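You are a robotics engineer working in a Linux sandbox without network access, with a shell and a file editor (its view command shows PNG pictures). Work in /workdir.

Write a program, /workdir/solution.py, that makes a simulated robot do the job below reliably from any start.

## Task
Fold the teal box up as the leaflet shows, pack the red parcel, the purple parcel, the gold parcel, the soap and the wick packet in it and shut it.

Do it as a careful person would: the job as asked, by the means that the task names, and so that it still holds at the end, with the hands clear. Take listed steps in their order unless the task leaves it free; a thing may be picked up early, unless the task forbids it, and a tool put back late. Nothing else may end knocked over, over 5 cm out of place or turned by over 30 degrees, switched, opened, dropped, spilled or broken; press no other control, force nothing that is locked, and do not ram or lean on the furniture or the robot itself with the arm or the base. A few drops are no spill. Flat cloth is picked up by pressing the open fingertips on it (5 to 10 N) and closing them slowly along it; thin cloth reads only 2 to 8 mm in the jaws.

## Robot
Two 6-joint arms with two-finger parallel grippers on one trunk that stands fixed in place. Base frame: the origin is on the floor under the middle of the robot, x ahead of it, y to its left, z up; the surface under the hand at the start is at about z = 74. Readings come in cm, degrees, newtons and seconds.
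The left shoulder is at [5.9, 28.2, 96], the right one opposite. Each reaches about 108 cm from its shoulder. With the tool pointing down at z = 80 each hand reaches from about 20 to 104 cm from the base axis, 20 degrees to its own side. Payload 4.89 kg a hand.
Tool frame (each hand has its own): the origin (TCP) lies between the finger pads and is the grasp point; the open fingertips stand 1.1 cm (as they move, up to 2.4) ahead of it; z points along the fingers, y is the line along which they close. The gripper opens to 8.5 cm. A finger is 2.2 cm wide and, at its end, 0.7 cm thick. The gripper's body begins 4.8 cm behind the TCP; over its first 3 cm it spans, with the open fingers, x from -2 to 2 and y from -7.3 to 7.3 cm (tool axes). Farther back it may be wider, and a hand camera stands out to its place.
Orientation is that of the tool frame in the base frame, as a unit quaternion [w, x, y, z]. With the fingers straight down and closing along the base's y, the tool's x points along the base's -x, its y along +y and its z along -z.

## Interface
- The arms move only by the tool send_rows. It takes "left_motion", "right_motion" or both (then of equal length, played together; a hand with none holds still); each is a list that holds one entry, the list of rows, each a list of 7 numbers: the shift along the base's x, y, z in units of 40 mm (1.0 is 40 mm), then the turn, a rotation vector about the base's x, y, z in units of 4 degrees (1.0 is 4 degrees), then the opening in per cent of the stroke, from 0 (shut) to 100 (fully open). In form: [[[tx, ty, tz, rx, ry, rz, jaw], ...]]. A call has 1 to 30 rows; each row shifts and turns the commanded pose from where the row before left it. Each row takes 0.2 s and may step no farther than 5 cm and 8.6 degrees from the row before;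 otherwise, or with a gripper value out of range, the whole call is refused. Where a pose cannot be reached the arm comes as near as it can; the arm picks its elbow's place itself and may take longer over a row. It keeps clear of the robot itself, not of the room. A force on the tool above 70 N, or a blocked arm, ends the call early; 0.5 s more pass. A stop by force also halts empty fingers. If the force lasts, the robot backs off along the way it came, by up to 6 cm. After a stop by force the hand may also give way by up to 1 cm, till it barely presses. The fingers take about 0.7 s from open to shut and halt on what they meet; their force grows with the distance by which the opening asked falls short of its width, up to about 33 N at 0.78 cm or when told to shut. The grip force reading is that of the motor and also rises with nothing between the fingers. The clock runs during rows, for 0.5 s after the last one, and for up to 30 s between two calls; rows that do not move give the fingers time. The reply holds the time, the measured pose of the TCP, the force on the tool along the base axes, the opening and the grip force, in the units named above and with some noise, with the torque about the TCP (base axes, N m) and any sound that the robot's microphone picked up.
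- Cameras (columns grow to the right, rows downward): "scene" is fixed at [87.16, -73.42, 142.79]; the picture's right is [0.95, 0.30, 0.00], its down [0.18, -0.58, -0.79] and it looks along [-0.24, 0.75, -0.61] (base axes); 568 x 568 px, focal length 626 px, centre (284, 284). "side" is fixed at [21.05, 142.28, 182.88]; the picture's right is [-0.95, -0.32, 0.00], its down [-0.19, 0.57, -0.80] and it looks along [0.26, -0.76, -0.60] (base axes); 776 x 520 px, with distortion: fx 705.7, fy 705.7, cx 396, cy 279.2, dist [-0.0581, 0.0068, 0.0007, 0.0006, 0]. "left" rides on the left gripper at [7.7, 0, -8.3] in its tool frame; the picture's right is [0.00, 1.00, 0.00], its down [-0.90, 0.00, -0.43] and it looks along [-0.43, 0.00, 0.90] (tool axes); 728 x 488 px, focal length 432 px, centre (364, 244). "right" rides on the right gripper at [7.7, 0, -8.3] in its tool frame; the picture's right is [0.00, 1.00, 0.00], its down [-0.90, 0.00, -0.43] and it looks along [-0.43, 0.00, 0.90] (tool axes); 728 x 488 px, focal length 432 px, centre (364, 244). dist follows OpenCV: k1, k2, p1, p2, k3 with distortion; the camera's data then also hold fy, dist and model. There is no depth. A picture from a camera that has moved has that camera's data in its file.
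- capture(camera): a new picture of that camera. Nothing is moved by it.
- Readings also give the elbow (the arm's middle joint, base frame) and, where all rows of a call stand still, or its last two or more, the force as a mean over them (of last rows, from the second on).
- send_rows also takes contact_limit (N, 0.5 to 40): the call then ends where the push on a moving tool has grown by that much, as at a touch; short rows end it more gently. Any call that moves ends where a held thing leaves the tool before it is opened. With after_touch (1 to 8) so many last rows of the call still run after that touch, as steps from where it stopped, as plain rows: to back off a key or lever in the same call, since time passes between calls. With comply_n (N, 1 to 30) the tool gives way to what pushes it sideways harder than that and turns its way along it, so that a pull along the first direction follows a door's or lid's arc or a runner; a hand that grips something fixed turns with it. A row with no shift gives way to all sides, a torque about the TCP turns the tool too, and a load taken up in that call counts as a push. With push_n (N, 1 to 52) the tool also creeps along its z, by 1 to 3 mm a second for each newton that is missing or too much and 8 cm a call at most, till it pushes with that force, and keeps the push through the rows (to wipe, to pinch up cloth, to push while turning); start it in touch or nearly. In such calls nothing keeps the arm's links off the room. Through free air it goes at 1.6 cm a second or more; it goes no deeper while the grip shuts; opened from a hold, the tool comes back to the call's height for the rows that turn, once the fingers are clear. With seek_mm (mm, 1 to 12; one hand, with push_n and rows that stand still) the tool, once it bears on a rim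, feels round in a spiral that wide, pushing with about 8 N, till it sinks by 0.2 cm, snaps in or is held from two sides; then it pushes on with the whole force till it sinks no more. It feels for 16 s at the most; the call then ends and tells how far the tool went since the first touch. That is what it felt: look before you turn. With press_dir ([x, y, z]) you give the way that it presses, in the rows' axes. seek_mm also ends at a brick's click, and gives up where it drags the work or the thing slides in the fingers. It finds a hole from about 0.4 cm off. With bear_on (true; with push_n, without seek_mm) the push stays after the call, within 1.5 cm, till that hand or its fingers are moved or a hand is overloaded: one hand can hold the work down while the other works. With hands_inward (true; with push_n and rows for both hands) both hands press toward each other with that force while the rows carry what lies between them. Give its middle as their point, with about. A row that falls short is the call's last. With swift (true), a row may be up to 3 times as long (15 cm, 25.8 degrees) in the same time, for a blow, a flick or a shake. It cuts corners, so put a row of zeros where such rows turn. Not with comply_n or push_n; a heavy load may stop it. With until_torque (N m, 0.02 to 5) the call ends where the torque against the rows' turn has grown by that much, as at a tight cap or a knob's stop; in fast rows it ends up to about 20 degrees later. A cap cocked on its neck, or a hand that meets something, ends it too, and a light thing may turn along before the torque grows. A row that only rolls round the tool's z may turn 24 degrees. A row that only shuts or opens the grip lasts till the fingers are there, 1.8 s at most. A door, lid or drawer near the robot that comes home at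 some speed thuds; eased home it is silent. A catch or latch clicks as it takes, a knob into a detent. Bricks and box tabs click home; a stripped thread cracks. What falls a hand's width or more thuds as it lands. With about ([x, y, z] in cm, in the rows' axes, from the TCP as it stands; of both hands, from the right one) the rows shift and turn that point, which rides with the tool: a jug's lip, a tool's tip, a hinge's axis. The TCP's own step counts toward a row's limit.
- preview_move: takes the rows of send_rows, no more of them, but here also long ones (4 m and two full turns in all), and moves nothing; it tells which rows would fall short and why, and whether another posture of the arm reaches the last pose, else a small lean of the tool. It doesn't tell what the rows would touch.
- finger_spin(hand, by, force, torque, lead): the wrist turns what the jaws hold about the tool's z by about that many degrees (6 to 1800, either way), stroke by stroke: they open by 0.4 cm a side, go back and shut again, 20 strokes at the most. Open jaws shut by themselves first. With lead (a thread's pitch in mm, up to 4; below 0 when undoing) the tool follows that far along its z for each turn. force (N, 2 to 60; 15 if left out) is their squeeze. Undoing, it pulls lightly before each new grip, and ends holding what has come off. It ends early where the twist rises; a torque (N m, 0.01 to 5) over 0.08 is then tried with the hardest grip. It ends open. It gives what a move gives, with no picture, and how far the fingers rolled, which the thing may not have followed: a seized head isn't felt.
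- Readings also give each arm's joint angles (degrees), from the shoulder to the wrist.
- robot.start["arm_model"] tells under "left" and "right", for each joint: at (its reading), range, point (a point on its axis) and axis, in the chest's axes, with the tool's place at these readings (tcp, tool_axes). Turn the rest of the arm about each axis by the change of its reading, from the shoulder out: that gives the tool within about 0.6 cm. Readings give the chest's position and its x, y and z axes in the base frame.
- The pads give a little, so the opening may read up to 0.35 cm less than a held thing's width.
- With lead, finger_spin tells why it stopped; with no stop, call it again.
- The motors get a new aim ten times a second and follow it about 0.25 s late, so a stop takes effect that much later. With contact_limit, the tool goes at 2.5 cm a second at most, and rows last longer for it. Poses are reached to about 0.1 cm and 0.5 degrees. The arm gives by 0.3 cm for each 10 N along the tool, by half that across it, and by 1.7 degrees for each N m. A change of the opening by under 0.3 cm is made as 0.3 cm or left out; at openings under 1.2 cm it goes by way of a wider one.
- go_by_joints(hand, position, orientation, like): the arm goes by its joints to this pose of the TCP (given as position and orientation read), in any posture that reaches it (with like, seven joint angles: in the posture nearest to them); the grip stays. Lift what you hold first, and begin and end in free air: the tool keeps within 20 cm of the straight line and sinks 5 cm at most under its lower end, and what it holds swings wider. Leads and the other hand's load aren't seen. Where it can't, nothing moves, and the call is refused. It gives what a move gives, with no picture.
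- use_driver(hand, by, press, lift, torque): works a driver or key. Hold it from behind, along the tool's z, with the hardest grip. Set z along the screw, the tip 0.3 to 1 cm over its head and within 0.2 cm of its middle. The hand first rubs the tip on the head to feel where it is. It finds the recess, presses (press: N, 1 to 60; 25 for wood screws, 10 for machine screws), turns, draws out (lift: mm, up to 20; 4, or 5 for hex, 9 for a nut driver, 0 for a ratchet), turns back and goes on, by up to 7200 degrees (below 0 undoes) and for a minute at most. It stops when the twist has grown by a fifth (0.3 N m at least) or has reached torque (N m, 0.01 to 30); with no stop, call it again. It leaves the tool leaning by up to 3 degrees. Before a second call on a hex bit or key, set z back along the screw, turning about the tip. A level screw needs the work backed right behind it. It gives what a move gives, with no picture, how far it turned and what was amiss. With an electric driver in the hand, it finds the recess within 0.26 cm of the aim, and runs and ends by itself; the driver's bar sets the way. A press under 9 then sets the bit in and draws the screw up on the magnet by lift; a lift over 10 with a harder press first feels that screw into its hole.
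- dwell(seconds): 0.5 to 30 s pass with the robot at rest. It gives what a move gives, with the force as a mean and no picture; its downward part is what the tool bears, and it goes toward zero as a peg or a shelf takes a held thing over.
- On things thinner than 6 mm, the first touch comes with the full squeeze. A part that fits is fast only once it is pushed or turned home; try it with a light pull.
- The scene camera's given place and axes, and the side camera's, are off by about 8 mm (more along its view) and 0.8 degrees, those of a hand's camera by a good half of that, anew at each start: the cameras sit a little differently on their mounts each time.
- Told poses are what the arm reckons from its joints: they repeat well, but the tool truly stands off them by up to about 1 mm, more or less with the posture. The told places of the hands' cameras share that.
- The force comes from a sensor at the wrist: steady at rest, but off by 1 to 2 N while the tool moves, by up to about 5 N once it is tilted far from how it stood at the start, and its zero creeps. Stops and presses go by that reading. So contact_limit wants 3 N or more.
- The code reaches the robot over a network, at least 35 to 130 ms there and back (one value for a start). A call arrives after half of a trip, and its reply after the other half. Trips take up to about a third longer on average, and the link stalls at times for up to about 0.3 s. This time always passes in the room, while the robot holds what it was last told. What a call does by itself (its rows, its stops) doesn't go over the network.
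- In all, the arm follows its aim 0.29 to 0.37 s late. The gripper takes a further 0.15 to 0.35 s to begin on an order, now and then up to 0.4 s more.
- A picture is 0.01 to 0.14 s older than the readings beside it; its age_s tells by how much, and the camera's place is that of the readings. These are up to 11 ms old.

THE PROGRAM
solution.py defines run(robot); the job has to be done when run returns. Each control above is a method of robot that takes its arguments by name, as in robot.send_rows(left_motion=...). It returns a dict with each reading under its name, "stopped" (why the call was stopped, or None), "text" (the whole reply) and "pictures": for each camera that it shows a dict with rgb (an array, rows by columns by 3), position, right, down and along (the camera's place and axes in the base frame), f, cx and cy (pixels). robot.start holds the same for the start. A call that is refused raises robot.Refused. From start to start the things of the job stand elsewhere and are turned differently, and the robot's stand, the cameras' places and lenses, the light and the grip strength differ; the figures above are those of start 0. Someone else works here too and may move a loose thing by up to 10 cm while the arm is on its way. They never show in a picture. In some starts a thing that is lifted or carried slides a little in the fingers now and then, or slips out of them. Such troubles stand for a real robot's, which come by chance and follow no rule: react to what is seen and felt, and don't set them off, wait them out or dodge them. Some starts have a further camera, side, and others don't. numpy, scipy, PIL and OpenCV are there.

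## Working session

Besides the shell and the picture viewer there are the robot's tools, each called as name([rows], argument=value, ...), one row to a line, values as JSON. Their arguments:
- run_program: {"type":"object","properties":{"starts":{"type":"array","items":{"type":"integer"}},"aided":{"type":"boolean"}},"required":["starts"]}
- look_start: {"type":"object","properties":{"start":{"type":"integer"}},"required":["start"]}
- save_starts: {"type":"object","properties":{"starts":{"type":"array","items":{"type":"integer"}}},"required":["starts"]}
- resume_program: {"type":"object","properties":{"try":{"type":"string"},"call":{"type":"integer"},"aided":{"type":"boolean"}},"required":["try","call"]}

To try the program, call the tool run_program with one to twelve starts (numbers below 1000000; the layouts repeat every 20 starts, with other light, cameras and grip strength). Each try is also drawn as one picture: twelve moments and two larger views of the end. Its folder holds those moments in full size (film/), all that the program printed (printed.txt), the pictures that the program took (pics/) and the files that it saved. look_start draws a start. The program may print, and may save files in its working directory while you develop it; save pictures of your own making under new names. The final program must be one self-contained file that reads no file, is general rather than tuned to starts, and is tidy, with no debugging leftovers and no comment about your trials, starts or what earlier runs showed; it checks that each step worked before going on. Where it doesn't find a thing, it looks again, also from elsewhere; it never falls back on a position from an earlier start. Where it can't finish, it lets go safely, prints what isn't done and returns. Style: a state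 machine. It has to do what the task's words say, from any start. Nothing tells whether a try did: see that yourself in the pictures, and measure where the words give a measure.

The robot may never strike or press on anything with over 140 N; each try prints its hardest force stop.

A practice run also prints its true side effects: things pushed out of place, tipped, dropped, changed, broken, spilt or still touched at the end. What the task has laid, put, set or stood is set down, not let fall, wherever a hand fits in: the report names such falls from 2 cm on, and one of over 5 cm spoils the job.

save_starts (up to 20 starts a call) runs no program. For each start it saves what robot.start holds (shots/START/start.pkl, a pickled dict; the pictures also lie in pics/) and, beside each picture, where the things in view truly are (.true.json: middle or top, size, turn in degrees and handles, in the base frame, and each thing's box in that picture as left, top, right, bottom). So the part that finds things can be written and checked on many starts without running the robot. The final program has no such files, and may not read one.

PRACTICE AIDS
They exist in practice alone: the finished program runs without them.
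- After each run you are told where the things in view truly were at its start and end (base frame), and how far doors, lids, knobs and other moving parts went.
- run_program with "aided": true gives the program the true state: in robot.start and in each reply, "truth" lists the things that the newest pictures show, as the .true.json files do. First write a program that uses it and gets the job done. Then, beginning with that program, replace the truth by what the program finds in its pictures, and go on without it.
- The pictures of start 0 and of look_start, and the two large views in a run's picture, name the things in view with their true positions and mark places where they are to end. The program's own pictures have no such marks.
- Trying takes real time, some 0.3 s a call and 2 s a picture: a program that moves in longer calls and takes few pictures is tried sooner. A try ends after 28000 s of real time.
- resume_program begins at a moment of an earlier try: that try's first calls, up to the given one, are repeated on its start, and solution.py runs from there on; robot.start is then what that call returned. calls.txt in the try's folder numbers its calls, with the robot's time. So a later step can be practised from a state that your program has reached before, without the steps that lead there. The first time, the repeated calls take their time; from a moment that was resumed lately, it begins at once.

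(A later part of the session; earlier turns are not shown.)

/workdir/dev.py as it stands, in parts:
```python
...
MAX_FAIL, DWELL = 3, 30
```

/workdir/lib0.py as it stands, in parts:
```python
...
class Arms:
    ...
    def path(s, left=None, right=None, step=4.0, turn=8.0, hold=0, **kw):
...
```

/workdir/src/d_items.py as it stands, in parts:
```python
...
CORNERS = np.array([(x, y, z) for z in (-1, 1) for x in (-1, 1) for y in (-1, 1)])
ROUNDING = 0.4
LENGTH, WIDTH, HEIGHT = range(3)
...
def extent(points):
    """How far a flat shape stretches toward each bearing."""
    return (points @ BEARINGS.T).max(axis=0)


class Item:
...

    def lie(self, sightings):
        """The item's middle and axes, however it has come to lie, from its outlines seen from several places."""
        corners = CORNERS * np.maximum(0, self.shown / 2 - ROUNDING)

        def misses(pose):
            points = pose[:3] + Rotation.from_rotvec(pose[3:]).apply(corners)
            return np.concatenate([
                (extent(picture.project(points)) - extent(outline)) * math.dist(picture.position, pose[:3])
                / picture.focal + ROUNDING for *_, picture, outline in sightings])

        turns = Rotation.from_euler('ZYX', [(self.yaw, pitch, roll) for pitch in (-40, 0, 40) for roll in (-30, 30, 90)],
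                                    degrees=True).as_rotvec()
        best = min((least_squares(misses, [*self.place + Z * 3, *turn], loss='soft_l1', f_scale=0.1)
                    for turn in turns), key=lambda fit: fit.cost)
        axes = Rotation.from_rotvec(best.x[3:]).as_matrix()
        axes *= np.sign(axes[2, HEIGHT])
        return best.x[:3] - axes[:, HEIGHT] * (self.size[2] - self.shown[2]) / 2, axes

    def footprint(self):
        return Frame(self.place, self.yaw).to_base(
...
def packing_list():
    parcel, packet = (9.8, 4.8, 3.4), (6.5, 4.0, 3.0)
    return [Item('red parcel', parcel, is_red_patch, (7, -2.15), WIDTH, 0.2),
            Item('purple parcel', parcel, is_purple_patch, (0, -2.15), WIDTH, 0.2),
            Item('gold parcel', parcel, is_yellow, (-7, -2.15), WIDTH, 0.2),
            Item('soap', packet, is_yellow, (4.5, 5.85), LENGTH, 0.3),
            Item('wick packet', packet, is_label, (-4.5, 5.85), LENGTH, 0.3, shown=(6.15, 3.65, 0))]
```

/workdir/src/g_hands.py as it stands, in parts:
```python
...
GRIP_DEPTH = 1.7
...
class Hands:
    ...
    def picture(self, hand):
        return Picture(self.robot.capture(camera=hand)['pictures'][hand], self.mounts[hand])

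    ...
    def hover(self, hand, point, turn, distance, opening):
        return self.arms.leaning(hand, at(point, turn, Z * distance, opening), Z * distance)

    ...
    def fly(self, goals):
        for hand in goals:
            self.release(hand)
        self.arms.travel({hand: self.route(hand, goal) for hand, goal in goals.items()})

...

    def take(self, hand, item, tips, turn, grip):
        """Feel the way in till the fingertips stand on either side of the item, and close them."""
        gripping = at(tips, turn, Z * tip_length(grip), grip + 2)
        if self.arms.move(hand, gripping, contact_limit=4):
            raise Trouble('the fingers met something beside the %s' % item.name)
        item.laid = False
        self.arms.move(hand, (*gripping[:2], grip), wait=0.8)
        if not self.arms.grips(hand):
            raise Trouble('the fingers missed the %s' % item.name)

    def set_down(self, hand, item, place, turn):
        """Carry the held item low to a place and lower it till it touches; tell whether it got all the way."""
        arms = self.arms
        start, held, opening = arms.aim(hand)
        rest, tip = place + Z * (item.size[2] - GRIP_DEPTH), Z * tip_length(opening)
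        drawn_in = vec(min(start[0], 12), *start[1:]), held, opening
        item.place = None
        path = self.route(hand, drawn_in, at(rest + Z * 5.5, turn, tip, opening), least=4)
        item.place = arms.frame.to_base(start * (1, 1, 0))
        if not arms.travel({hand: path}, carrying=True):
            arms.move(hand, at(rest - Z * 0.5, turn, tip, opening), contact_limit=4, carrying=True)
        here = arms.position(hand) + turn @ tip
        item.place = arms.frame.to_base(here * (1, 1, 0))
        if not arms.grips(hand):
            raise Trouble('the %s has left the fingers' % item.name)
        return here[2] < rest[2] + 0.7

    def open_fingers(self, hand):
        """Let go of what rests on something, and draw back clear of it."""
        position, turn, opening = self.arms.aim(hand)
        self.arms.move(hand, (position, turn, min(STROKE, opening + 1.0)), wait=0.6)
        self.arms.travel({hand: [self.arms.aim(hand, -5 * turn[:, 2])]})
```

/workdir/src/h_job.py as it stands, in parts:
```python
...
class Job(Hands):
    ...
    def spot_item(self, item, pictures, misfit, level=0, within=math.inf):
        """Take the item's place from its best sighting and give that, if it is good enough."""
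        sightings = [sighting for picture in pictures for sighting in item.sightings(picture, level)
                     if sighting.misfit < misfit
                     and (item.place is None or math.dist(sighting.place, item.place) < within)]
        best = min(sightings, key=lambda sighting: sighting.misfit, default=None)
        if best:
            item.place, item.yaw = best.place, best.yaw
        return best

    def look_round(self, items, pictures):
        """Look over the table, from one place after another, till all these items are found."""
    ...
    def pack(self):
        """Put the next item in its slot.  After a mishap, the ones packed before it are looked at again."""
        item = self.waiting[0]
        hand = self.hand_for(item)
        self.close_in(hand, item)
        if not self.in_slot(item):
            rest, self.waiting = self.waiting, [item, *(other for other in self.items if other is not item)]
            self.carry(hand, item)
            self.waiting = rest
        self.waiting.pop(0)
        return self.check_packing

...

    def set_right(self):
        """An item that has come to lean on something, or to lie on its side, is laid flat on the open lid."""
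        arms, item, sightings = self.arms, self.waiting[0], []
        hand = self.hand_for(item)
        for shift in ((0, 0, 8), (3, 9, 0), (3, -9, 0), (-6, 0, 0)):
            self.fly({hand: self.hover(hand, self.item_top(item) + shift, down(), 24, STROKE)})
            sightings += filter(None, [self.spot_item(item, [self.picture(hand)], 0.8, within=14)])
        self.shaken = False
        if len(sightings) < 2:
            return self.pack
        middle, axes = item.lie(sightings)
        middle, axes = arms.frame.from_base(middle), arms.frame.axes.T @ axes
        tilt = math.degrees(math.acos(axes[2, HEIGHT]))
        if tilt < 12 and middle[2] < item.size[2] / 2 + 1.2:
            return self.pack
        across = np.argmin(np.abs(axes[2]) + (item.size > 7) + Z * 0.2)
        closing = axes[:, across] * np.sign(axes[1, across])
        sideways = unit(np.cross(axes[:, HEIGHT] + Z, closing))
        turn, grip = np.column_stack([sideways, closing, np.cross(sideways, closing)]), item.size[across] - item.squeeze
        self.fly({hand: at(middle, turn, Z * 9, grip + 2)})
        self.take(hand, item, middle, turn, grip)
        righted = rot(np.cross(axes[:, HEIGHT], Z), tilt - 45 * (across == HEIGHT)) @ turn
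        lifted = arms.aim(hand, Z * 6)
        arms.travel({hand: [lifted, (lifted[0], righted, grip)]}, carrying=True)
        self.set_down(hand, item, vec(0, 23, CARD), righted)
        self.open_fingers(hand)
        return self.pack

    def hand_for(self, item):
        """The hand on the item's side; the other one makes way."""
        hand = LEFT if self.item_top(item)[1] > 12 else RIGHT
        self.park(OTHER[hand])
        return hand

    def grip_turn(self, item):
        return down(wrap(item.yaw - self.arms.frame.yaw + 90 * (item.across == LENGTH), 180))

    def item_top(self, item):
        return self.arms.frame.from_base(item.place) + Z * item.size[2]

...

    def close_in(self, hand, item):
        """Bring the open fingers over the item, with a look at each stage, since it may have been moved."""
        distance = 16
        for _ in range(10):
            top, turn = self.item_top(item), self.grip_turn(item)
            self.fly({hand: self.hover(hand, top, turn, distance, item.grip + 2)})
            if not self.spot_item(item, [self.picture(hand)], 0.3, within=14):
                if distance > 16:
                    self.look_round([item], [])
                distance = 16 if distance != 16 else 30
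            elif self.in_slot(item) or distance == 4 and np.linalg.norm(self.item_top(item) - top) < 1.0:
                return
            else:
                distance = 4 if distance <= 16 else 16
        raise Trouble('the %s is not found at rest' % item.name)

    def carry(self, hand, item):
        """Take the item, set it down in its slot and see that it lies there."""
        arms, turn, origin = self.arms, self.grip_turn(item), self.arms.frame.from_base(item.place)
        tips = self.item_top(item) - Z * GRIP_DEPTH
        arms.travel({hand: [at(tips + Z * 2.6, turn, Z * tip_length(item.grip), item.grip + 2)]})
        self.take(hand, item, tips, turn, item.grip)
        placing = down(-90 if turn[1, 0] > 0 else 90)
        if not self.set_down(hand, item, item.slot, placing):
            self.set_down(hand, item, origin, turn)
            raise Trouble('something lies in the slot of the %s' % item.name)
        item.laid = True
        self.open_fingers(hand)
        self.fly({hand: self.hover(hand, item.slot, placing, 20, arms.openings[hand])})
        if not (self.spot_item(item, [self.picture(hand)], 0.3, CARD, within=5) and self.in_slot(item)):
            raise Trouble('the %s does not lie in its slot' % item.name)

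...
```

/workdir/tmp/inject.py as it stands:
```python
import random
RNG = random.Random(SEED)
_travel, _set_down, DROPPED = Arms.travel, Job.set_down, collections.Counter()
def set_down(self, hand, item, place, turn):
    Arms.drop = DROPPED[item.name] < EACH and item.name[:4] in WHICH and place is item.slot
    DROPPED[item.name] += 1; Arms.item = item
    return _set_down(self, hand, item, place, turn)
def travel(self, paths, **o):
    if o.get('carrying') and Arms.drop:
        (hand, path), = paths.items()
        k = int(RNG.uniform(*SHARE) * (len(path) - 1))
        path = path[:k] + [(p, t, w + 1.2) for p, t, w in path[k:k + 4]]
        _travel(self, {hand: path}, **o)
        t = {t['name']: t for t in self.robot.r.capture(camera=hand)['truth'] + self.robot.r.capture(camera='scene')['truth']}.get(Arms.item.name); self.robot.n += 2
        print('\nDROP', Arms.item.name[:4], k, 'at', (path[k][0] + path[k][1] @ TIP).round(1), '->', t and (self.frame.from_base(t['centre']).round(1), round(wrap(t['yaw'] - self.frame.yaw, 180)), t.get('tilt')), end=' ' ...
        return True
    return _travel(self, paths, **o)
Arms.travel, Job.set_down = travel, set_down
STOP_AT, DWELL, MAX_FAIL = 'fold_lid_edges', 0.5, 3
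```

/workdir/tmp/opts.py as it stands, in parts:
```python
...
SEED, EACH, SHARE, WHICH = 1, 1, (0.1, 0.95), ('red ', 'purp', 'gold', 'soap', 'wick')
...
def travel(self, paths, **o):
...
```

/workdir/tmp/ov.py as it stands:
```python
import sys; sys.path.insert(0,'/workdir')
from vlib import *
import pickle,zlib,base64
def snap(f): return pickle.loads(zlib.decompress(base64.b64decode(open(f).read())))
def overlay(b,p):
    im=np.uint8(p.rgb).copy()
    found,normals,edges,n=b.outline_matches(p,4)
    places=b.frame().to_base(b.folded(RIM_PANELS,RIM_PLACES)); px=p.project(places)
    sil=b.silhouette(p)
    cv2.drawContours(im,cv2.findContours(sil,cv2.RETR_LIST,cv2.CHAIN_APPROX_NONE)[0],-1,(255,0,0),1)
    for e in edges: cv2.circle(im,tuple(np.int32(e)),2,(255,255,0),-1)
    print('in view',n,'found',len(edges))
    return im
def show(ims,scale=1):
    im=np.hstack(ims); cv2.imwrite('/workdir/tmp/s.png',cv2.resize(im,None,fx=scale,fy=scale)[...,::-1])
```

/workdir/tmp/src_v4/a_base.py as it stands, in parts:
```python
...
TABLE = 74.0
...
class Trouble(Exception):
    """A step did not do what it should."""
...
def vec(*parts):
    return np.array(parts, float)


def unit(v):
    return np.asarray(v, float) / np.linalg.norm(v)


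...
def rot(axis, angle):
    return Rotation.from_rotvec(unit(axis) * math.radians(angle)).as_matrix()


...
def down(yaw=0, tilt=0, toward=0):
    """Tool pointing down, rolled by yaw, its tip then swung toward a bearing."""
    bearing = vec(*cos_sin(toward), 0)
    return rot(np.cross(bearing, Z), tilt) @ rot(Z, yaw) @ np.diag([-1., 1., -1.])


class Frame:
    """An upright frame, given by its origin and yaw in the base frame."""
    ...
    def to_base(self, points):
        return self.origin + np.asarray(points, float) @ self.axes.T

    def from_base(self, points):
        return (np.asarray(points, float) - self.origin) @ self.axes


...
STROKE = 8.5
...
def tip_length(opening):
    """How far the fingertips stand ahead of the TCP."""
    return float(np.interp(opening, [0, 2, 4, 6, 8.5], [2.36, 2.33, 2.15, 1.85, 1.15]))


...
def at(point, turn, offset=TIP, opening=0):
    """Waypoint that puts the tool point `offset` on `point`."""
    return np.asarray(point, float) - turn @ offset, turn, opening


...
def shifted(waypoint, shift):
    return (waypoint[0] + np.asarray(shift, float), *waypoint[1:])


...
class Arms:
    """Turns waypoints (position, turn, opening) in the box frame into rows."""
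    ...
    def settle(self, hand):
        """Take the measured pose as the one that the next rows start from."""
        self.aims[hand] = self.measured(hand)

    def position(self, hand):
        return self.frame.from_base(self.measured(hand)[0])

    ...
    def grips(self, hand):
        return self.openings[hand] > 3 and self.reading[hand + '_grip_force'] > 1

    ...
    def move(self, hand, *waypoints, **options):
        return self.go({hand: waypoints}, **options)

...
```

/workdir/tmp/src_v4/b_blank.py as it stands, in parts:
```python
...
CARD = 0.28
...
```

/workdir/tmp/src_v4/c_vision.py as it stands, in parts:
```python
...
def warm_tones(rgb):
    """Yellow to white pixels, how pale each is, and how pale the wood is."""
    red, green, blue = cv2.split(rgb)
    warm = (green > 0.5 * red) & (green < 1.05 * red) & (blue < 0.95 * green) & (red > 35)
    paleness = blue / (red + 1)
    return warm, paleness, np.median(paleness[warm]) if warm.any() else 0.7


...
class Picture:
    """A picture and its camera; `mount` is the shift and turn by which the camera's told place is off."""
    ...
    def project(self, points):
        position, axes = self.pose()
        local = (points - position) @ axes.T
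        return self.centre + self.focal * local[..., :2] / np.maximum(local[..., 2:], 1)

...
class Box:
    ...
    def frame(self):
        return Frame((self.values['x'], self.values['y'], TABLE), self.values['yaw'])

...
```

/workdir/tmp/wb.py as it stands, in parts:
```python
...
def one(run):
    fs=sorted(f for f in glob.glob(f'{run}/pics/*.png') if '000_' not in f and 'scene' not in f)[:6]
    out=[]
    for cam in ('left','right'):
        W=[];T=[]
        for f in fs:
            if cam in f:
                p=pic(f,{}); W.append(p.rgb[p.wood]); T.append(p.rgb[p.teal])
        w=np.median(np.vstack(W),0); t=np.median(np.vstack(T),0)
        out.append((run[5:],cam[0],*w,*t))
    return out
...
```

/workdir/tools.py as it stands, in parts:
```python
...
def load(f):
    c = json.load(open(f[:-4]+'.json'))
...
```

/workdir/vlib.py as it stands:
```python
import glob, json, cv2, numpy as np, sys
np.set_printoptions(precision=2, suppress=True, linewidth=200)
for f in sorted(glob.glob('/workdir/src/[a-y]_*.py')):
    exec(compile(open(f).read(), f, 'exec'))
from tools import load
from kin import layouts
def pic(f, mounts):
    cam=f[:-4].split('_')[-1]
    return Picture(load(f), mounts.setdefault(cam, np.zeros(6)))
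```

```bash
cd /workdir; python3 - <<'EOF'
p='src/h_job.py'; s=open(p).read()
s=s.replace('''        sightings = [sighting for picture in pictures for sighting in item.sightings(picture, level)
                     if sighting.misfit < misfit
                     and (item.place is None or math.dist(sighting.place, item.place) < within)]
''','''        twins = [other.place for other in self.items
                 if other is not item and other.colour is item.colour and other.place is not None]
        sightings = [sighting for picture in pictures for sighting in item.sightings(picture, level)
                     if sighting.misfit < misfit and all(math.dist(sighting.place, twin) > 3.5 for twin in twins)
                     and (item.place is None or math.dist(sighting.place, item.place) < within)]
''')
s=s.replace('''        for shift in ((0, 0, 8), (3, 9, 0), (3, -9, 0), (-6, 0, 0)):
''','''        for shift in ((-7, 0, 8), (0, 8, 0), (0, -8, 0), (-7, 0, 0)):
''')
s=s.replace("if tilt < 12 and middle[2] < item.size[2] / 2 + 1.2:","if tilt < 15 and middle[2] < item.size[2] / 2 + 2:")
s=s.replace("self.take(hand, item, middle, turn, grip)","self.take(hand, item, middle - Z * 0.3, turn, grip)")
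s=s.replace('''            self.fly({hand: self.hover(hand, top, turn, distance, item.grip + 2)})
''','''            self.fly({hand: self.hover(hand, top + 7 * turn[:, 0] * (distance > 16), turn, distance, item.grip + 2)})
''')
open(p,'w').write(s)
p='src/g_hands.py'; s=open(p).read()
s=s.replace('''        item.place = arms.frame.to_base(here * (1, 1, 0))
        if not arms.grips(hand):
            raise Trouble('the %s has left the fingers' % item.name)
        return here[2] < rest[2] + 0.7
''','''        if not arms.grips(hand):
            overrun = min(0.5, 8 / math.dist(start, here))
            item.place = arms.frame.to_base((here + overrun * (start - here)) * (1, 1, 0))
            raise Trouble('the %s has left the fingers' % item.name)
        item.place = arms.frame.to_base(here * (1, 1, 0))
        return here[2] < rest[2] + 0.7
''')
open(p,'w').write(s)
EOF
cat > tmp/exp4.py <<'EOF'
MAX_FAIL=1;DWELL=1
def FIRST(job):
    job.now='x'
    arms=job.arms; rng=np.random.default_rng(1)
    for item in job.items[:3]:
        hand=job.hand_for(item)
        job.close_in(hand,item)
        turn=job.grip_turn(item)
        gripping = at(job.item_top(item) - Z * GRIP_DEPTH, turn, Z * tip_length(item.grip), WIDE)
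        arms.travel({hand: [shifted(gripping, Z * 2.6)]})
        arms.move(hand, gripping, contact_limit=4)
        out=[]
        for k in range(50):
            pose=gripping[0]+turn[:,1]*rng.uniform(-.15,.15),rot(Z,rng.uniform(-1.5,1.5))@turn
            arms.move(hand,(*pose,WIDE),wait=0.4)
            arms.move(hand,(*pose,4.6),wait=0.8)
            out.append(arms.reading[hand+'_grip_force'])
            if out[-1]<2.6: break
            arms.move(hand,(*pose,WIDE))
        print(item.name,len(out),'hist',np.bincount(np.int32(out)))
        job.open_fingers(hand); arms.settle(hand)
    return None
EOF
./snap.sh 065_start153 130 "WIDE=5.8
$(cat tmp/exp4.py)"
```

```text
1633 solution.py
```

resume_program(try="065_start153", call=130)

```text
start 153: the program ran to its end; ended at 1184 s after 484 calls; force stops 0; side effects: none; picture: runs/068_start153/film.png
truly, at the start (base frame, cm): teal box middle [68.2, -8.3, 74.1], turned 5.0 degrees; red parcel middle [52.5, -35.7, 75.7], turned -100.0 degrees; teal box inside top [68.1, -8.1, 74.3], turned 5.0 degrees; purple parcel middle [78.7, -38.7, 75.7], turned -29.0 degrees; gold parcel middle [55.1, 41.6, 75.7], turned 159.0 degrees; soap middle [67.1, -34.2, 75.5], turned 179.0 degrees; wick packet middle [70.5, 45.8, 75.5], turned 150.0 degrees; teal box lid flap middle [65.2, 28.0, 74.1], turned to 0.0 degrees (shut 90.0, open 0.0); teal box lid middle [66.2, 16.3, 74.1], turned to 0.0 degrees (shut 90.0, open 0.0); teal box left lid wing middle [52.6, 15.6, 74.1], turned to 0.0 degrees (shut 90.0, open 0.0); teal box left front ear middle [54.6, -22.2, 74.1], turned to 0.0 degrees (shut 90.0, open 0.0); teal box right lid wing middle [79.7, 17.8, 74.1], turned to 0.0 degrees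 (shut 90.0, open 0.0); teal box back wall middle [67.2, 4.3, 74.1], turned to -0.0 degrees (shut 90.0, open 0.0); teal box inner wall middle [69.6, -26.4, 74.1], turned to 0.0 degrees (shut 90.0, open 0.0); teal box wall top middle [69.4, -23.7, 74.1], turned to -0.0 degrees (shut 90.0, open 0.0); teal box front wall middle [69.2, -20.9, 74.1], turned to -0.0 degrees (shut 90.0, open 0.0)
truly, at the end (base frame, cm): teal box middle [67.8, -7.3, 74.1], turned 4.0 degrees; red parcel middle [52.4, -35.7, 75.7], turned -100.0 degrees; teal box inside top [67.7, -7.1, 74.3], turned 4.0 degrees; purple parcel middle [86.3, -38.5, 75.7], turned -25.0 degrees; gold parcel middle [55.2, 41.3, 75.7], turned 157.0 degrees; soap middle [67.1, -34.2, 75.5], turned 179.0 degrees; wick packet middle [70.5, 45.8, 75.5], turned 150.0 degrees; teal box lid flap middle [65.1, 29.0, 74.2], turned to 1.4 degrees (shut 90.0, open 0.0); teal box left lid wing middle [52.3, 16.7, 74.2], turned to 0.0 degrees (shut 90.0, open 0.0); teal box wall top middle [68.5, -17.1, 79.1], turned to 84.6 degrees (shut 90.0, open 0.0); teal box lid middle [66.0, 17.4, 74.2], turned to -0.7 degrees (shut 90.0, open 0.0); teal box front wall middle [68.5, -17.4, 76.6], turned to 89.4 degrees (shut 90.0, open 0.0); teal box inner wall middle [68.4, -16.7, 76.7], turned to 94.5 degrees (shut 90.0, open 0.0); teal box right lid wing middle [79.5, 18.7, 74.2], turned to 0.0 degrees (shut 90.0, open 0.0); teal box left side middle [55.6, -8.2, 76.6], turned to 89.9 degrees (shut 90.0, open 0.0); teal box back wall middle [66.8, 5.3, 74.2], turned to 0.6 degrees (shut 90.0, open 0.0)
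truly, parts that move: teal box lid flap turns from 90 (shut) to 0 (open) degrees: 0 at the start, 0 to 1.4 on the way, 1.4 at the end; teal box lid turns from 90 (shut) to 0 (open) degrees: 0 at the start, -0.7 to 0 on the way, -0.7 at the end; teal box left lid wing turns from 90 (shut) to 0 (open) degrees: 0 at the start, 0 to 0 on the way, 0 at the end; teal box left front ear turns from 90 (shut) to 0 (open) degrees: 0 at the start, 0 to 0 on the way, 0 at the end; teal box right lid wing turns from 90 (shut) to 0 (open) degrees: 0 at the start, 0 to 0 on the way, 0 at the end; teal box back wall turns from 90 (shut) to 0 (open) degrees: -0 at the start, -0 to 0.6 on the way, 0.6 at the end; teal box inner wall turns from 90 (shut) to 0 (open) degrees: 0 at the start, 0 to 94.5 on the way, 94.5 at the end; teal box wall top turns from 90 (shut) to 0 (open) degrees: -0 at the start, -0 to 84.6 on the way, 84.6 at the end
red parcel 50 hist [ 0  0  0  0  0  0  0  0  0  0  0 21 29]
  spot#295 purp False [  8.75 -32.2 ] -33 
purple parcel 50 hist [ 0  0  0  0  0  0  0  0  0  0  0 18 31  1]
gold parcel 50 hist [ 0  0  0  0  0  0  0  0  0  0  0 19 31]
END t1184
```

```bash
cd /workdir; python3 - <<'EOF'
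p='src/g_hands.py'; s=open(p).read()
a=s.index('    def take(self'); b=s.index('        if self.arms.move(hand, gripping, contact_limit=4):')
s=s[:a]+'''    def take(self, hand, item, tips, turn, grip, guard):
        """Feel the way in till the fingertips stand on either side of the item, and close them."""
        in_box = np.all(np.abs(tips[:2]) < 12)
        gripping = at(tips, turn, Z * tip_length(grip), grip + (1.2 if in_box else 2))
        self.arms.travel({hand: [shifted(gripping, -guard * turn[:, 2])]})
'''+s[b:]
open(p,'w').write(s)
p='src/h_job.py'; s=open(p).read()
s=s.replace('''        tips = self.item_top(item) - Z * GRIP_DEPTH
        arms.travel({hand: [at(tips + Z * 2.6, turn, Z * tip_length(item.grip), item.grip + 2)]})
        self.take(hand, item, tips, turn, item.grip)
''','''        self.take(hand, item, self.item_top(item) - Z * GRIP_DEPTH, turn, item.grip, guard=2.6)
''')
s=s.replace('''        self.fly({hand: at(middle, turn, Z * 9, grip + 2)})
        self.take(hand, item, middle - Z * 0.3, turn, grip)
''','''        self.fly({hand: self.hover(hand, middle, turn, 12, grip + 2)})
        self.take(hand, item, middle - Z * 0.3, turn, grip, guard=7)
''')
open(p,'w').write(s)
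EOF
sed -i 's/DROPPED\[item.name\] < EACH and item.name\[:4\] in WHICH and place is item.slot/DROPPED[item.name] < EACH and item.name[:4] in WHICH and place is item.slot/' tmp/inject.py
python3 - <<'EOF'
p='/workdir/tmp/inject.py'; s=open(p).read()
s=s.replace("    DROPPED[item.name] += 1; Arms.item = item","    DROPPED[item.name] += place is item.slot; Arms.item = item")
s=s.replace("        k = int(RNG.uniform(*SHARE) * (len(path) - 1))\n","""        k = int(RNG.uniform(*SHARE) * (len(path) - 1))
        if WALL: k = next(i for i, w in enumerate(path) if abs(w[0][1]) < WALL + RNG.uniform(-2, 2) or i == len(path) - 1)
""")
open(p,'w').write(s)
EOF
./snap.sh 065_start153 130 "SEED, EACH, SHARE, WALL, WHICH = 2, 1, (0.1, 0.95), 13, ('red ', 'purp', 'gold', 'soap', 'wick')
$(cat tmp/inject.py)"
```

```text
1631 solution.py
```

resume_program(try="065_start153", call=130, aided=true)

```text
start 153: the program ran to its end; ended at 1089 s after 371 calls; force stops 0; side effects: gift pack lid is still touched; picture: runs/069_start153/film.png
truly, at the start (base frame, cm): teal box middle [68.2, -8.3, 74.1], turned 5.0 degrees; red parcel middle [52.5, -35.7, 75.7], turned -100.0 degrees; teal box inside top [68.1, -8.1, 74.3], turned 5.0 degrees; purple parcel middle [78.7, -38.7, 75.7], turned -29.0 degrees; gold parcel middle [55.1, 41.6, 75.7], turned 159.0 degrees; soap middle [67.1, -34.2, 75.5], turned 179.0 degrees; wick packet middle [70.5, 45.8, 75.5], turned 150.0 degrees; teal box lid flap middle [65.2, 28.0, 74.1], turned to 0.0 degrees (shut 90.0, open 0.0); teal box lid middle [66.2, 16.3, 74.1], turned to 0.0 degrees (shut 90.0, open 0.0); teal box left lid wing middle [52.6, 15.6, 74.1], turned to 0.0 degrees (shut 90.0, open 0.0);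 teal box left front ear middle [54.6, -22.2, 74.1], turned to 0.0 degrees (shut 90.0, open 0.0); teal box right lid wing middle [79.7, 17.8, 74.1], turned to 0.0 degrees (shut 90.0, open 0.0); teal box back wall middle [67.2, 4.3, 74.1], turned to -0.0 degrees (shut 90.0, open 0.0); teal box inner wall middle [69.6, -26.4, 74.1], turned to 0.0 degrees (shut 90.0, open 0.0); teal box wall top middle [69.4, -23.7, 74.1], turned to -0.0 degrees (shut 90.0, open 0.0); teal box front wall middle [69.2, -20.9, 74.1], turned to -0.0 degrees (shut 90.0, open 0.0)
truly, at the end (base frame, cm): teal box middle [67.7, -7.3, 74.1], turned 4.0 degrees; red parcel middle [74.8, -8.9, 76.0], turned -86.0 degrees; teal box inside top [67.7, -7.1, 74.3], turned 4.0 degrees; purple parcel middle [67.9, -9.8, 76.0], turned -86.0 degrees; gold parcel middle [64.6, 15.3, 75.9], turned 119.0 degrees; soap middle [67.1, -34.2, 75.5], turned 179.0 degrees; wick packet middle [70.5, 45.8, 75.5], turned 150.0 degrees; teal box lid middle [65.8, 17.4, 74.1], turned to -0.0 degrees (shut 90.0, open 0.0); teal box back wall middle [66.8, 5.3, 74.1], turned to 0.0 degrees (shut 90.0, open 0.0); teal box lid flap middle [64.9, 29.0, 74.2], turned to 1.3 degrees (shut 90.0, open 0.0); teal box right lid wing middle [79.4, 18.8, 74.2], turned to 0.0 degrees (shut 90.0, open 0.0); teal box left lid wing middle [52.2, 16.6, 74.2], turned to 0.1 degrees (shut 90.0, open 0.0); teal box right back ear middle [76.4, 2.9, 76.6], turned to 96.2 degrees (shut 90.0, open 0.0); teal box left back ear middle [57.6, 1.4, 76.6], turned to 96.9 degrees (shut 90.0, open 0.0); teal box right side middle [79.9, -6.3, 76.6], turned to 88.9 degrees (shut 90.0, open 0.0); teal box wall top middle [68.5, -17.1, 79.1],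 turned to 84.7 degrees (shut 90.0, open 0.0)
truly, parts that move: teal box lid flap turns from 90 (shut) to 0 (open) degrees: 0 at the start, 0 to 1.4 on the way, 1.3 at the end; teal box lid turns from 90 (shut) to 0 (open) degrees: 0 at the start, -1.1 to 0 on the way, -0 at the end; teal box left lid wing turns from 90 (shut) to 0 (open) degrees: 0 at the start, 0 to 0.1 on the way, 0.1 at the end; teal box left front ear turns from 90 (shut) to 0 (open) degrees: 0 at the start, 0 to 89.6 on the way, 89.6 at the end; teal box right lid wing turns from 90 (shut) to 0 (open) degrees: 0 at the start, 0 to 0 on the way, 0 at the end; teal box back wall turns from 90 (shut) to 0 (open) degrees: -0 at the start, -0 to 0.9 on the way, 0 at the end; teal box inner wall turns from 90 (shut) to 0 (open) degrees: 0 at the start, 0 to 94.5 on the way, 94.4 at the end; teal box wall top turns from 90 (shut) to 0 (open) degrees: -0 at the start, -0 to 84.7 on the way, 84.7 at the end
the fingers
    flap=1 lid=-1 fbear=96 nbear=97
<seri227><pa236>  spot#239 red  False [-0.48 15.23] 72 err[ -3.65 -34.05] 23 z75.7
  spot#241 red  False [-0.48 15.23] 72 err[ -3.65 -34.05] 23 z75.7
g 11.9<pa263>
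DROP purp 8 at [ 2.  -8.8  8.6] -> (array([  2.6, -13.6,   4.5]), -90, 40) !! #274 the purple parcel has left the fingers
    lid=-1 back=1 top=85 inner=94 fbear=96
<seri280>  lie n4 [  2.9 -13.6   4.1] tilt 39 [0.63 0.02 0.77] err[-0.35  0.01  0.45] t40

DROP purp 1 at [  2.9 -15.1   9.5] -> (array([  2.5, -14. ,   4.4]), 89, 38) !! #298 the purple parcel has left the fingers
    flap=1 lid=-1 back=1 fbear=96 nbear=97
<seri304><pa313>  spot#316 purp False [ 0.64 15.34] 70 err[  3.91 -29.1 ] 19 z78.4
  spot#318 purp False [ 0.64 15.34] 70 err[  3.91 -29.1 ] 19 z78.4
    #331 ['left hand out of reach, approached as far as the arm can: row 13 (row 13: the arm would meet the other arm; short by 1.1 cm and 1.0 degrees)']
!! #331 a pose is out of reach
    lid=-1 back=1 top=85 inner=94 fbear=96 nbear=97
<seri337>  lie n4 [  2.9 -14.    3.9] tilt 37 [0.6  0.01 0.8 ] err[-0.37 -0.01  0.46] t38
g 11.8<pa355>g 11.0<pa372><pa378>
DROP gold 11 at [-7.6 12.6  8.4] -> (array([-4.1, 12.7,  2.8]), -65, 90) !! #389 the gold parcel has left the fingers
    top=85 inner=94 fbear=96 nbear=97
<seri395>  lie n4 [-3.5 12.9  2.9] tilt 71 [-0.06  0.94  0.33] err[-0.63 -0.22 -0.11] t90

DROP gold 0 at [-3.5 12.9  8.5] -> (array([-2.8, 13.3,  2.8]), -64, 90) !! #413 the gold parcel has left the fingers
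    flap=1 fbear=96 nbear=97
<seri419>  lie n4 [-2.5 13.1  4.2] tilt 77 [0.57 0.79 0.23] err[-0.33  0.23 -1.38] t90
!! #435 the gold parcel has left the fingers
    flap=1 fbear=96 nbear=97
<seri441>  lie n4 [-1.6 13.5  4.1] tilt 76 [0.57 0.78 0.25] err[-0.32  0.22 -1.34] t90
BLOCKED 2.9<pa459>  spot#464 gold False [-1.43 22.71] -65 err[0.06 0.04] 0 z75.9
  spot#468 gold False [-1.39 22.71] -66 err[0.01 0.04] 1 z75.9
  spot#472 gold False [-1.38 22.68] -66 err[0.01 0.07] 1 z75.9
  spot#476 gold False [-1.36 22.69] -66 err[-0.02  0.05] 1 z75.9
  spot#480 gold False [-1.39 22.73] -66 err[0.01 0.02] 1 z75.9
!! #480 the gold parcel is not found at rest
    flap=1 fbear=96 nbear=97
<seri486>  lie n4 [-1.2 22.9  2.7] tilt 49 [-0.03  0.75  0.66] err[-0.2  -0.13 -0.78] t0
!! #498 the fingers met something beside the gold parcel
    flap=1 top=85 fbear=96 nbear=97
Not done, from "set_right" on: the fingers met something beside the gold parcel
END t1089 flap=1 top=85 fbear=96 nbear=97
```

```bash
cd /workdir; ls runs/069_start153/pics/*.png | sed 's/.*\///' | tail -52 | tr '\n' ' '
```

```text
388_right.png 390_right.png 392_right.png 394_right.png 407_left.png 409_left.png 418_left.png 422_right.png 425_right.png 428_right.png 431_left.png 433_left.png 438_left.png 439_scene.png 440_scene.png 445_right.png 448_right.png 450_right.png 452_right.png 454_right.png 460_right.png 461_scene.png 464_scene.png 469_right.png 472_left.png 474_left.png 476_left.png 478_left.png 486_scene.png 491_right.png 494_left.png 496_left.png 498_left.png 500_left.png 513_left.png 515_left.png 517_left.png 519_left.png 521_left.png 523_left.png 525_left.png 527_left.png 529_left.png 531_left.png 532_scene.png 537_right.png 540_left.png 542_left.png 544_left.png 546_left.png 550_scene.png 552_scene.png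 
```

```bash
cd /workdir; cat > tmp/masks.py <<'EOF'
"""masks.py RUN ITEM pic..."""
import sys; sys.path.insert(0,'/workdir/tmp')
from ov import *
import glob
run=glob.glob(f'runs/{sys.argv[1]}*')[0]; it=packing_list()[int(sys.argv[2])]; tiles=[]
for n in sys.argv[3:]:
    f=glob.glob(f'{run}/pics/{n}_*.png')[0]; p=Picture(load(f),np.zeros(6)); m=it.colour(p.rgb)>0
    im=np.uint8(p.rgb).copy(); cv2.drawContours(im,cv2.findContours(np.uint8(m),cv2.RETR_LIST,cv2.CHAIN_APPROX_NONE)[0],-1,(255,0,0),1)
    print(n,round(float(warm_tones(p.rgb)[2]),2),[round(float(s.misfit),2) for s in it.sightings(p)]); tiles.append(cv2.resize(im,None,fx=.5,fy=.5,interpolation=cv2.INTER_AREA))
while len(tiles)%3: tiles.append(tiles[0]*0)
cv2.imwrite('tmp/s.png',np.vstack([np.hstack(tiles[i:i+3]) for i in range(0,len(tiles),3)])[...,::-1])
EOF
python3 tmp/masks.py 069 2 474 476 478 515 542 546
python3 - <<'EOF'
import sys; sys.path.insert(0,'/workdir/tmp')
from ov import *
import glob
v=[]
for f in sorted(glob.glob('runs/06[045]*/pics/00[23]_*.png')):
    rgb=Picture(load(f),np.zeros(6)).rgb; w,p,m=warm_tones(rgb); v.append((m,np.percentile(p[w],5)))
print(np.round(np.percentile(v,[0,10,50,90,100],axis=0).T,2))
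EOF
```

```text
474 0.71 [0.31]
476 0.73 [0.48]
478 0.72 [0.52]
515 0.18 [1.12]
542 0.71 [0.07]
546 0.72 [0.21]
[[0.65 0.67 0.71 0.76 0.82]
 [0.22 0.38 0.59 0.65 0.74]]
```

View /workdir/tmp/s.png

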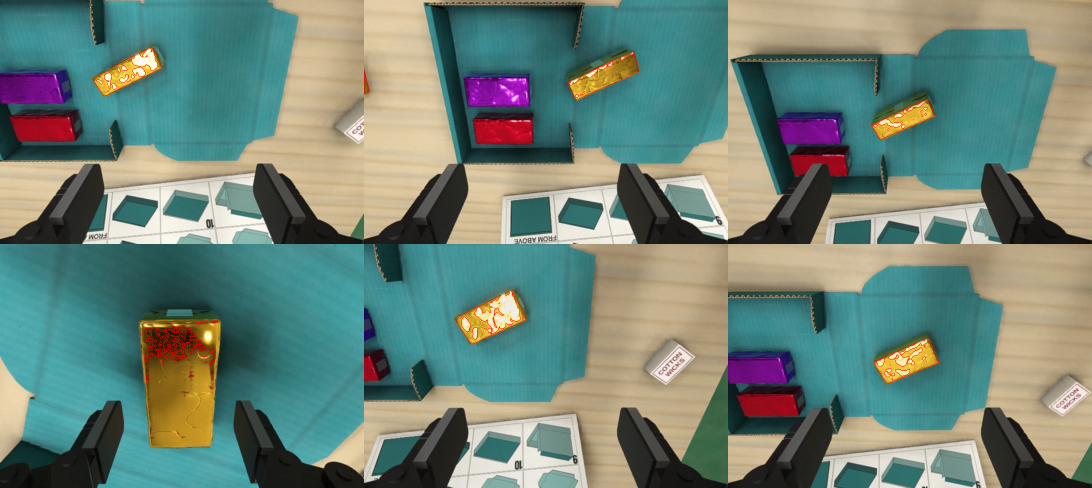

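```bash
cd /workdir; python3 - <<'EOF'
p='src/c_vision.py'; s=open(p).read()
s=s.replace("    return warm, paleness, np.median(paleness[warm]) if warm.any() else 0.7","    return warm, paleness, max(0.62, np.median(paleness[warm]) if warm.any() else 0)")
open(p,'w').write(s)
p='src/d_items.py'; s=open(p).read()
a=s.index('    def lie(self'); b=s.index('        turns = Rotation.from_euler')
s=s[:a]+'''    def lie(self, sightings):
        """The item's middle and axes, however it has come to lie, from its outlines seen from several places.

        Foil mirrors what is round it, so an outline may be that of the whole block or just of its upper face.
        """
        corners = CORNERS * np.maximum(0, self.shown / 2 - ROUNDING)

        def misses(pose):
            turn, gaps = Rotation.from_rotvec(pose[3:]).as_matrix(), []
            upright = np.abs(turn[2]).argmax()
            for *_, picture, outline in sightings:
                pixels = picture.project(pose[:3] + corners @ turn.T)
                scale = math.dist(picture.position, pose[:3]) / picture.focal
                face, block = ((extent(shape) - extent(outline)) * scale + ROUNDING
                               for shape in (pixels[CORNERS[:, upright] * turn[2, upright] > 0], pixels))
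                gaps.extend(np.maximum(0, face) + np.minimum(0, block) + 0.1 * block)
            return gaps

'''+s[b:]
open(p,'w').write(s)
p='tmp/inject.py'; s=open(p).read()
s=s.replace("        (hand, path), = paths.items()\n","        (hand, path), = paths.items(); Arms.drop = False\n")
open(p,'w').write(s)
EOF
cat > tmp/lie.py <<'EOF'
import sys; sys.path.insert(0,'/workdir/tmp')
from ov import *
import glob,time,os
for run in sys.argv[1:]:
    run=glob.glob(f'runs/{run}*')[0]
    names={int(f.split('/')[-1][:3]):f for f in glob.glob(f'{run}/pics/*.png') if 'scene' not in f and 'side' not in f}
    for sf in sorted(glob.glob(f'{run}/snap_*.txt')):
        d=snap(sf)
        if d['state']!='set_right': continue
        fr=Frame((d['box']['x'],d['box']['y'],TABLE),d['box']['yaw']); L=packing_list()
        k=[i.name for i in L].index(d['waiting'][0]); it=L[k]
        yield_=None
        # the first four hand pictures taken after this call
        calls=[l.split() for l in open(f'{run}/calls.txt')]
        d['sf']=sf
        print(sf.split('/')[-1],d['n'],it.name)
EOF
python3 - <<'EOF'
import sys; sys.path.insert(0,'/workdir/tmp')
from ov import *
import glob,time
d=snap('runs/065_start153/snap_130.txt'); fr=Frame((d['box']['x'],d['box']['y'],TABLE),d['box']['yaw'])
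for run in ('067','069'):
    run=glob.glob(f'runs/{run}*')[0]
    names={int(f.split('/')[-1][:3]):f for f in glob.glob(f'{run}/pics/*.png') if 'scene' not in f and 'side' not in f}
    for n in sorted(names):
        if all(n+2*j in names for j in range(4)) and n-2 not in names and n+8 not in names:
            P=[Picture(load(names[n+2*j]),d['mounts'][names[n][:-4].split('_')[-1]]) for j in range(4)]
            aim=(P[1].position+P[2].position)/2+fr.axes@vec(4.7,0,0); aim[2]=TABLE
            for it in packing_list():
                S=[min(c) for p in P if (c:=[s for s in it.sightings(p) if s.misfit<0.8 and math.dist(s.place,aim)<3])]
                if len(S)>1:
                    it.place,it.yaw=S[-1].place,S[-1].yaw; t=time.time(); m,a=it.lie(S)
                    print(run[5:8],n,it.name[:4],len(S),fr.from_base(m).round(1),round(math.degrees(math.acos(a[2,2]))),a[2].round(2),round(time.time()-t,1))
EOF
```

```text
067 320 purp 4 [-0.3 -4.1  2.6] 2 [0.02 0.02 1.  ] 0.3
067 437 purp 2 [-0.2 -2.5  2.4] 4 [0.06 0.04 1.  ] 0.2
069 448 gold 2 [-4.3 12.6  3.1] 83 [-0.04  0.99  0.13] 0.3
069 472 gold 2 [-2.9 13.2  3.1] 85 [-0.05  1.    0.08] 0.4
069 494 gold 2 [-2.2 13.6  3.2] 78 [-0.06  0.98  0.21] 0.3
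069 540 gold 2 [-1.4 22.7  2.2] 1 [0.02 0.   1.  ] 0.1
```

```bash
cd /workdir; python3 - <<'EOF'
p='src/h_job.py'; s=open(p).read()
s=s.replace('''        hand = self.hand_for(item)
        self.close_in(hand, item)
        if not''','''        hand = self.close_in(item)
        if not''')
s=s.replace('''    def close_in(self, hand, item):
        """Bring the open fingers over the item, with a look at each stage, since it may have been moved."""
        distance = 16
''','''    def close_in(self, item):
        """Bring a hand over the item and name it.  It looks at each stage, since the item may have been moved."""
        hand, distance = self.hand_for(item), 16
''')
s=s.replace('''                    self.look_round([item], [])
                distance''','''                    self.look_round([item], [])
                    hand = self.hand_for(item)
                distance''')
s=s.replace('''top) < 1.0:
                return
''','''top) < 1.0:
                return hand
''')
a=s.index('    def set_right(self):'); b=s.index('    def hand_for(self')
s=s[:a]+'''    def set_right(self):
        """After a mishap, see from all sides whether the item leans on something or lies on its side."""
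        item, sightings, frame = self.waiting[0], [], self.arms.frame
        hand = self.hand_for(item)
        for shift in ((-7, 0, 8), (0, 8, 0), (0, -8, 0), (-7, 0, 0)):
            self.fly({hand: self.hover(hand, self.item_top(item) + shift, down(), 24, STROKE)})
            sightings += filter(None, [self.spot_item(item, [self.picture(hand)], 0.8, within=14)])
        if len(sightings) > 1:
            middle, axes = item.lie(sightings)
            if axes[2, HEIGHT] < 0.97 or middle[2] > TABLE + item.size[2] / 2 + 2:
                self.lay_flat(hand, item, frame.from_base(middle), frame.axes.T @ axes, vec(0, 23, CARD))
        self.shaken = False
        return self.pack

'''+s[b:]
open(p,'w').write(s)

p='src/g_hands.py'; s=open(p).read()
s=s.replace('''        self.arms.move(hand, (*gripping[:2], grip), wait=0.8)
        if not self.arms.grips(hand):
            raise Trouble('the fingers missed the %s' % item.name)
''','''        self.arms.move(hand, (*gripping[:2], grip), wait=0.8)
        self.check_grip(hand, item)

    def check_grip(self, hand, item):
        if not self.arms.grips(hand):
            raise Trouble('the %s is not in the fingers' % item.name)
''')
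s=s.replace('''        here = arms.position(hand) + turn @ tip
        if not arms.grips(hand):
            overrun = min(0.5, 8 / math.dist(start, here))
            item.place = arms.frame.to_base((here + overrun * (start - here)) * (1, 1, 0))
            raise Trouble('the %s has left the fingers' % item.name)
        item.place = arms.frame.to_base(here * (1, 1, 0))
        return here[2] < rest[2] + 0.7
''','''        here = arms.position(hand) + turn @ tip
        overrun = 0 if arms.grips(hand) else min(0.5, 8 / math.dist(start, here))
        item.place = arms.frame.to_base((here + overrun * (start - here)) * (1, 1, 0))
        self.check_grip(hand, item)
        return here[2] < rest[2] + 0.7

    def lay_flat(self, hand, item, middle, axes, place):
        """Take an item as it lies and lay it flat; one that can only be held by top and bottom is tipped over."""
        across, face = np.argmin(np.abs(axes[2]) + (item.size > 7) + Z * 0.2), axes[:, HEIGHT]
        grip, closing = item.size[across] - item.squeeze, axes[:, across] * np.sign(axes[1, across])
        sideways = unit(np.cross(face + Z, closing))
        turn = np.column_stack([sideways, closing, np.cross(sideways, closing)])
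        self.fly({hand: self.hover(hand, middle, turn, 12, grip + 2)})
        self.take(hand, item, middle - Z * 0.3, turn, grip, guard=7)
        tipping = across == HEIGHT
        righted = rot(np.cross(face, Z), math.degrees(math.acos(face[2])) - 40 * tipping) @ turn
        lifted = self.arms.aim(hand, Z * 6)
        self.arms.travel({hand: [lifted, (lifted[0], righted, grip)]})
        self.check_grip(hand, item)
        if not self.set_down(hand, item, place + Z * (1.2 if tipping else 0.3), righted):
            raise Trouble('the %s does not come down flat' % item.name)
        self.open_fingers(hand)
''')
open(p,'w').write(s)
EOF
sed -i 's/hand=job.hand_for(item)/hand=job.close_in(item)/; /job.close_in(hand,item)/d' tmp/exp4.py
./snap.sh 065_start153 130 "SEED, EACH, SHARE, WALL, WHICH = 2, 1, (0.1, 0.95), 13, ('red ', 'purp', 'gold', 'soap', 'wick')
$(cat tmp/inject.py)"
```

```text
1643 solution.py
```

resume_program(try="065_start153", call=130, aided=true)

```text
start 153: the program ran to its end; ended at 1074 s after 367 calls; force stops 0; side effects: gift wicks was dropped, not set down; wick packet was let fall 6 cm into its place; picture: runs/070_start153/film.png
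truly, at the start (base frame, cm): teal box middle [68.2, -8.3, 74.1], turned 5.0 degrees; red parcel middle [52.5, -35.7, 75.7], turned -100.0 degrees; teal box inside top [68.1, -8.1, 74.3], turned 5.0 degrees; purple parcel middle [78.7, -38.7, 75.7], turned -29.0 degrees; gold parcel middle [55.1, 41.6, 75.7], turned 159.0 degrees; soap middle [67.1, -34.2, 75.5], turned 179.0 degrees; wick packet middle [70.5, 45.8, 75.5], turned 150.0 degrees; teal box lid flap middle [65.2, 28.0, 74.1], turned to 0.0 degrees (shut 90.0, open 0.0); teal box lid middle [66.2, 16.3, 74.1], turned to 0.0 degrees (shut 90.0, open 0.0); teal box left lid wing middle [52.6, 15.6, 74.1], turned to 0.0 degrees (shut 90.0, open 0.0); teal box left front ear middle [54.6, -22.2, 74.1], turned to 0.0 degrees (shut 90.0, open 0.0); teal box right lid wing middle [79.7, 17.8, 74.1], turned to 0.0 degrees (shut 90.0, open 0.0); teal box back wall middle [67.2, 4.3, 74.1], turned to -0.0 degrees (shut 90.0, open 0.0); teal box inner wall middle [69.6, -26.4, 74.1], turned to 0.0 degrees (shut 90.0, open 0.0); teal box wall top middle [69.4, -23.7, 74.1], turned to -0.0 degrees (shut 90.0, open 0.0); teal box front wall middle [69.2, -20.9, 74.1], turned to -0.0 degrees (shut 90.0, open 0.0)
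truly, at the end (base frame, cm): teal box middle [67.5, -6.6, 74.1], turned 3.0 degrees; red parcel middle [74.6, -8.5, 76.0], turned -87.0 degrees; teal box inside top [67.5, -6.4, 74.3], turned 3.0 degrees; purple parcel middle [67.5, -9.3, 76.0], turned -87.0 degrees; gold parcel middle [60.6, -9.6, 76.0], turned 93.0 degrees; soap middle [71.6, -0.8, 75.8], turned -177.0 degrees; wick packet middle [62.5, -1.5, 76.3], turned 168.0 degrees; teal box wall top middle [68.0, -16.4, 79.1], turned to 84.6 degrees (shut 90.0, open 0.0); teal box inner wall middle [68.0, -16.0, 76.7], turned to 94.5 degrees (shut 90.0, open 0.0); teal box front wall middle [68.0, -16.8, 76.6], turned to 89.4 degrees (shut 90.0, open 0.0); teal box left side middle [55.4, -7.2, 76.6], turned to 90.5 degrees (shut 90.0, open 0.0); teal box left lid wing middle [52.5, 17.7, 74.2], turned to 0.1 degrees (shut 90.0, open 0.0); teal box lid flap middle [65.5, 29.8, 74.2], turned to 1.3 degrees (shut 90.0, open 0.0); teal box lid middle [66.1, 18.1, 74.2], turned to -0.4 degrees (shut 90.0, open 0.0); teal box left back ear middle [57.6, 2.7, 76.6], turned to 89.4 degrees (shut 90.0, open 0.0); teal box back wall middle [66.8, 6.0, 74.2], turned to 0.3 degrees (shut 90.0, open 0.0)
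truly, parts that move: teal box lid flap turns from 90 (shut) to 0 (open) degrees: 0 at the start, 0 to 1.4 on the way, 1.3 at the end; teal box lid turns from 90 (shut) to 0 (open) degrees: 0 at the start, -1.1 to 0 on the way, -0.4 at the end; teal box left lid wing turns from 90 (shut) to 0 (open) degrees: 0 at the start, 0 to 0.1 on the way, 0.1 at the end; teal box left front ear turns from 90 (shut) to 0 (open) degrees: 0 at the start, 0 to 89.6 on the way, 89.6 at the end; teal box right lid wing turns from 90 (shut) to 0 (open) degrees: 0 at the start, 0 to 0.1 on the way, 0.1 at the end; teal box back wall turns from 90 (shut) to 0 (open) degrees: -0 at the start, -0 to 0.9 on the way, 0.3 at the end; teal box inner wall turns from 90 (shut) to 0 (open) degrees: 0 at the start, 0 to 94.6 on the way, 94.5 at the end; teal box wall top turns from 90 (shut) to 0 (open) degrees: -0 at the start, -0 to 84.6 on the way, 84.6 at the end
 the fingers
    top=85 inner=94 fbear=96 nbear=97
<seri148>  lie n4 [ -1.  -13.5   4.8] tilt 38 [0.56 0.24 0.79] err[ 0.03 -0.03 -0.1 ] t37
!! #161 the red parcel is not in the fingers
    flap=1 top=85 inner=94 fbear=96 nbear=97
<seri167>  lie n4 [  2.8 -20.3   2.1] tilt 2 [-0.01 -0.03  1.  ] err[ 0.07 -0.03 -0.42] t0
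<pa176>g 11.6<pa193>
DROP purp 7 at [  3.  -12.1   8.6] -> (array([ -0.9, -14.2,   4.3]), 66, 32) !! #204 the purple parcel is not in the fingers
    lid=-1 back=1 top=85 inner=94 fbear=96
<seri210>  lie n4 [ -0.5 -14.8   4.6] tilt 33 [0.5  0.21 0.84] err[ 0.09 -0.03 -0.33] t32
g 12.6<pa228>g 12.2<pa245><pa251>
DROP gold 11 at [-7.7  9.6  8.4] -> (array([-3.7,  8.3,  3.1]), 72, 35) !! #262 the gold parcel is not in the fingers
    top=85 inner=95 fbear=96
<seri268>  lie n4 [-3.5  8.3  3. ] tilt 45 [0.01 0.71 0.71] err[-0.15  0.02  0.06] t35
    #278 ['right hand out of reach, approached as far as the arm can: row 14 (row 14: joint 3 at its end (1 is at the shoulder); short by 0.3 cm and 1.0 degrees)']
!! #278 a pose is out of reach
    top=85 inner=95 fbear=96
    #281 ['right hand out of reach, approached as far as the arm can: row 1 (row 1: joint 3 at its end (1 is at the shoulder); short by 0.9 cm and 0.0 degrees)']
<seri284>  lie n4 [-3.8  8.3  3.3] tilt 42 [0.03 0.67 0.74] err[ 0.08 -0.   -0.25] t35
g 11.6<pa302>g 13.7<pa319><pa325><pa331>
DROP soap 5 at [  1.  -12.6   8.6] -> (array([  1. , -12.9,   2. ]), -18, 90) !! #342 the soap is not in the fingers
    top=85 inner=94 fbear=96
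<seri348>  lie n4 [  0.7 -12.9   2.8] tilt 86 [-0.13 -0.99  0.06] err[ 0.26 -0.03 -0.85] t90
BLOCKED 27.3!! #364 the soap does not come down flat
    flap=1 fbear=96
<seri373>  lie n4 [-0.3 22.4  2.1] tilt 2 [ 0.04 -0.    1.  ] err[ 0.07  0.01 -0.28] t0
<pa382>g 16.6<pa399><pa405><pa413><pa419>
DROP wick 12 at [-3.6  9.7  8.4] -> (array([-4.7,  5.3,  2.3]), -15, 90) !! #430 the wick packet is not in the fingers
    top=85 inner=94 fbear=96
<seri436><pa445>  spot#448 wick False [-2.72 13.56] -33 err[-1.52 -8.32] 18 z76.3
  spot#450 wick False [-2.72 13.56] -33 err[-1.52 -8.32] 18 z76.3
!! #462 the wick packet is not to be seen
    flap=1 top=85 inner=94
<seri468><pa477>  spot#480 wick False [-2.72 13.57] -33 err[-1.52 -8.32] 18 z76.3
  spot#482 wick False [-2.72 13.57] -33 err[-1.52 -8.32] 18 z76.3
!! #494 the wick packet is not to be seen
    flap=1 top=85 inner=94
Not done, from "pack" on: the wick packet is not to be seen
END t1074 flap=1 top=85 inner=94
```

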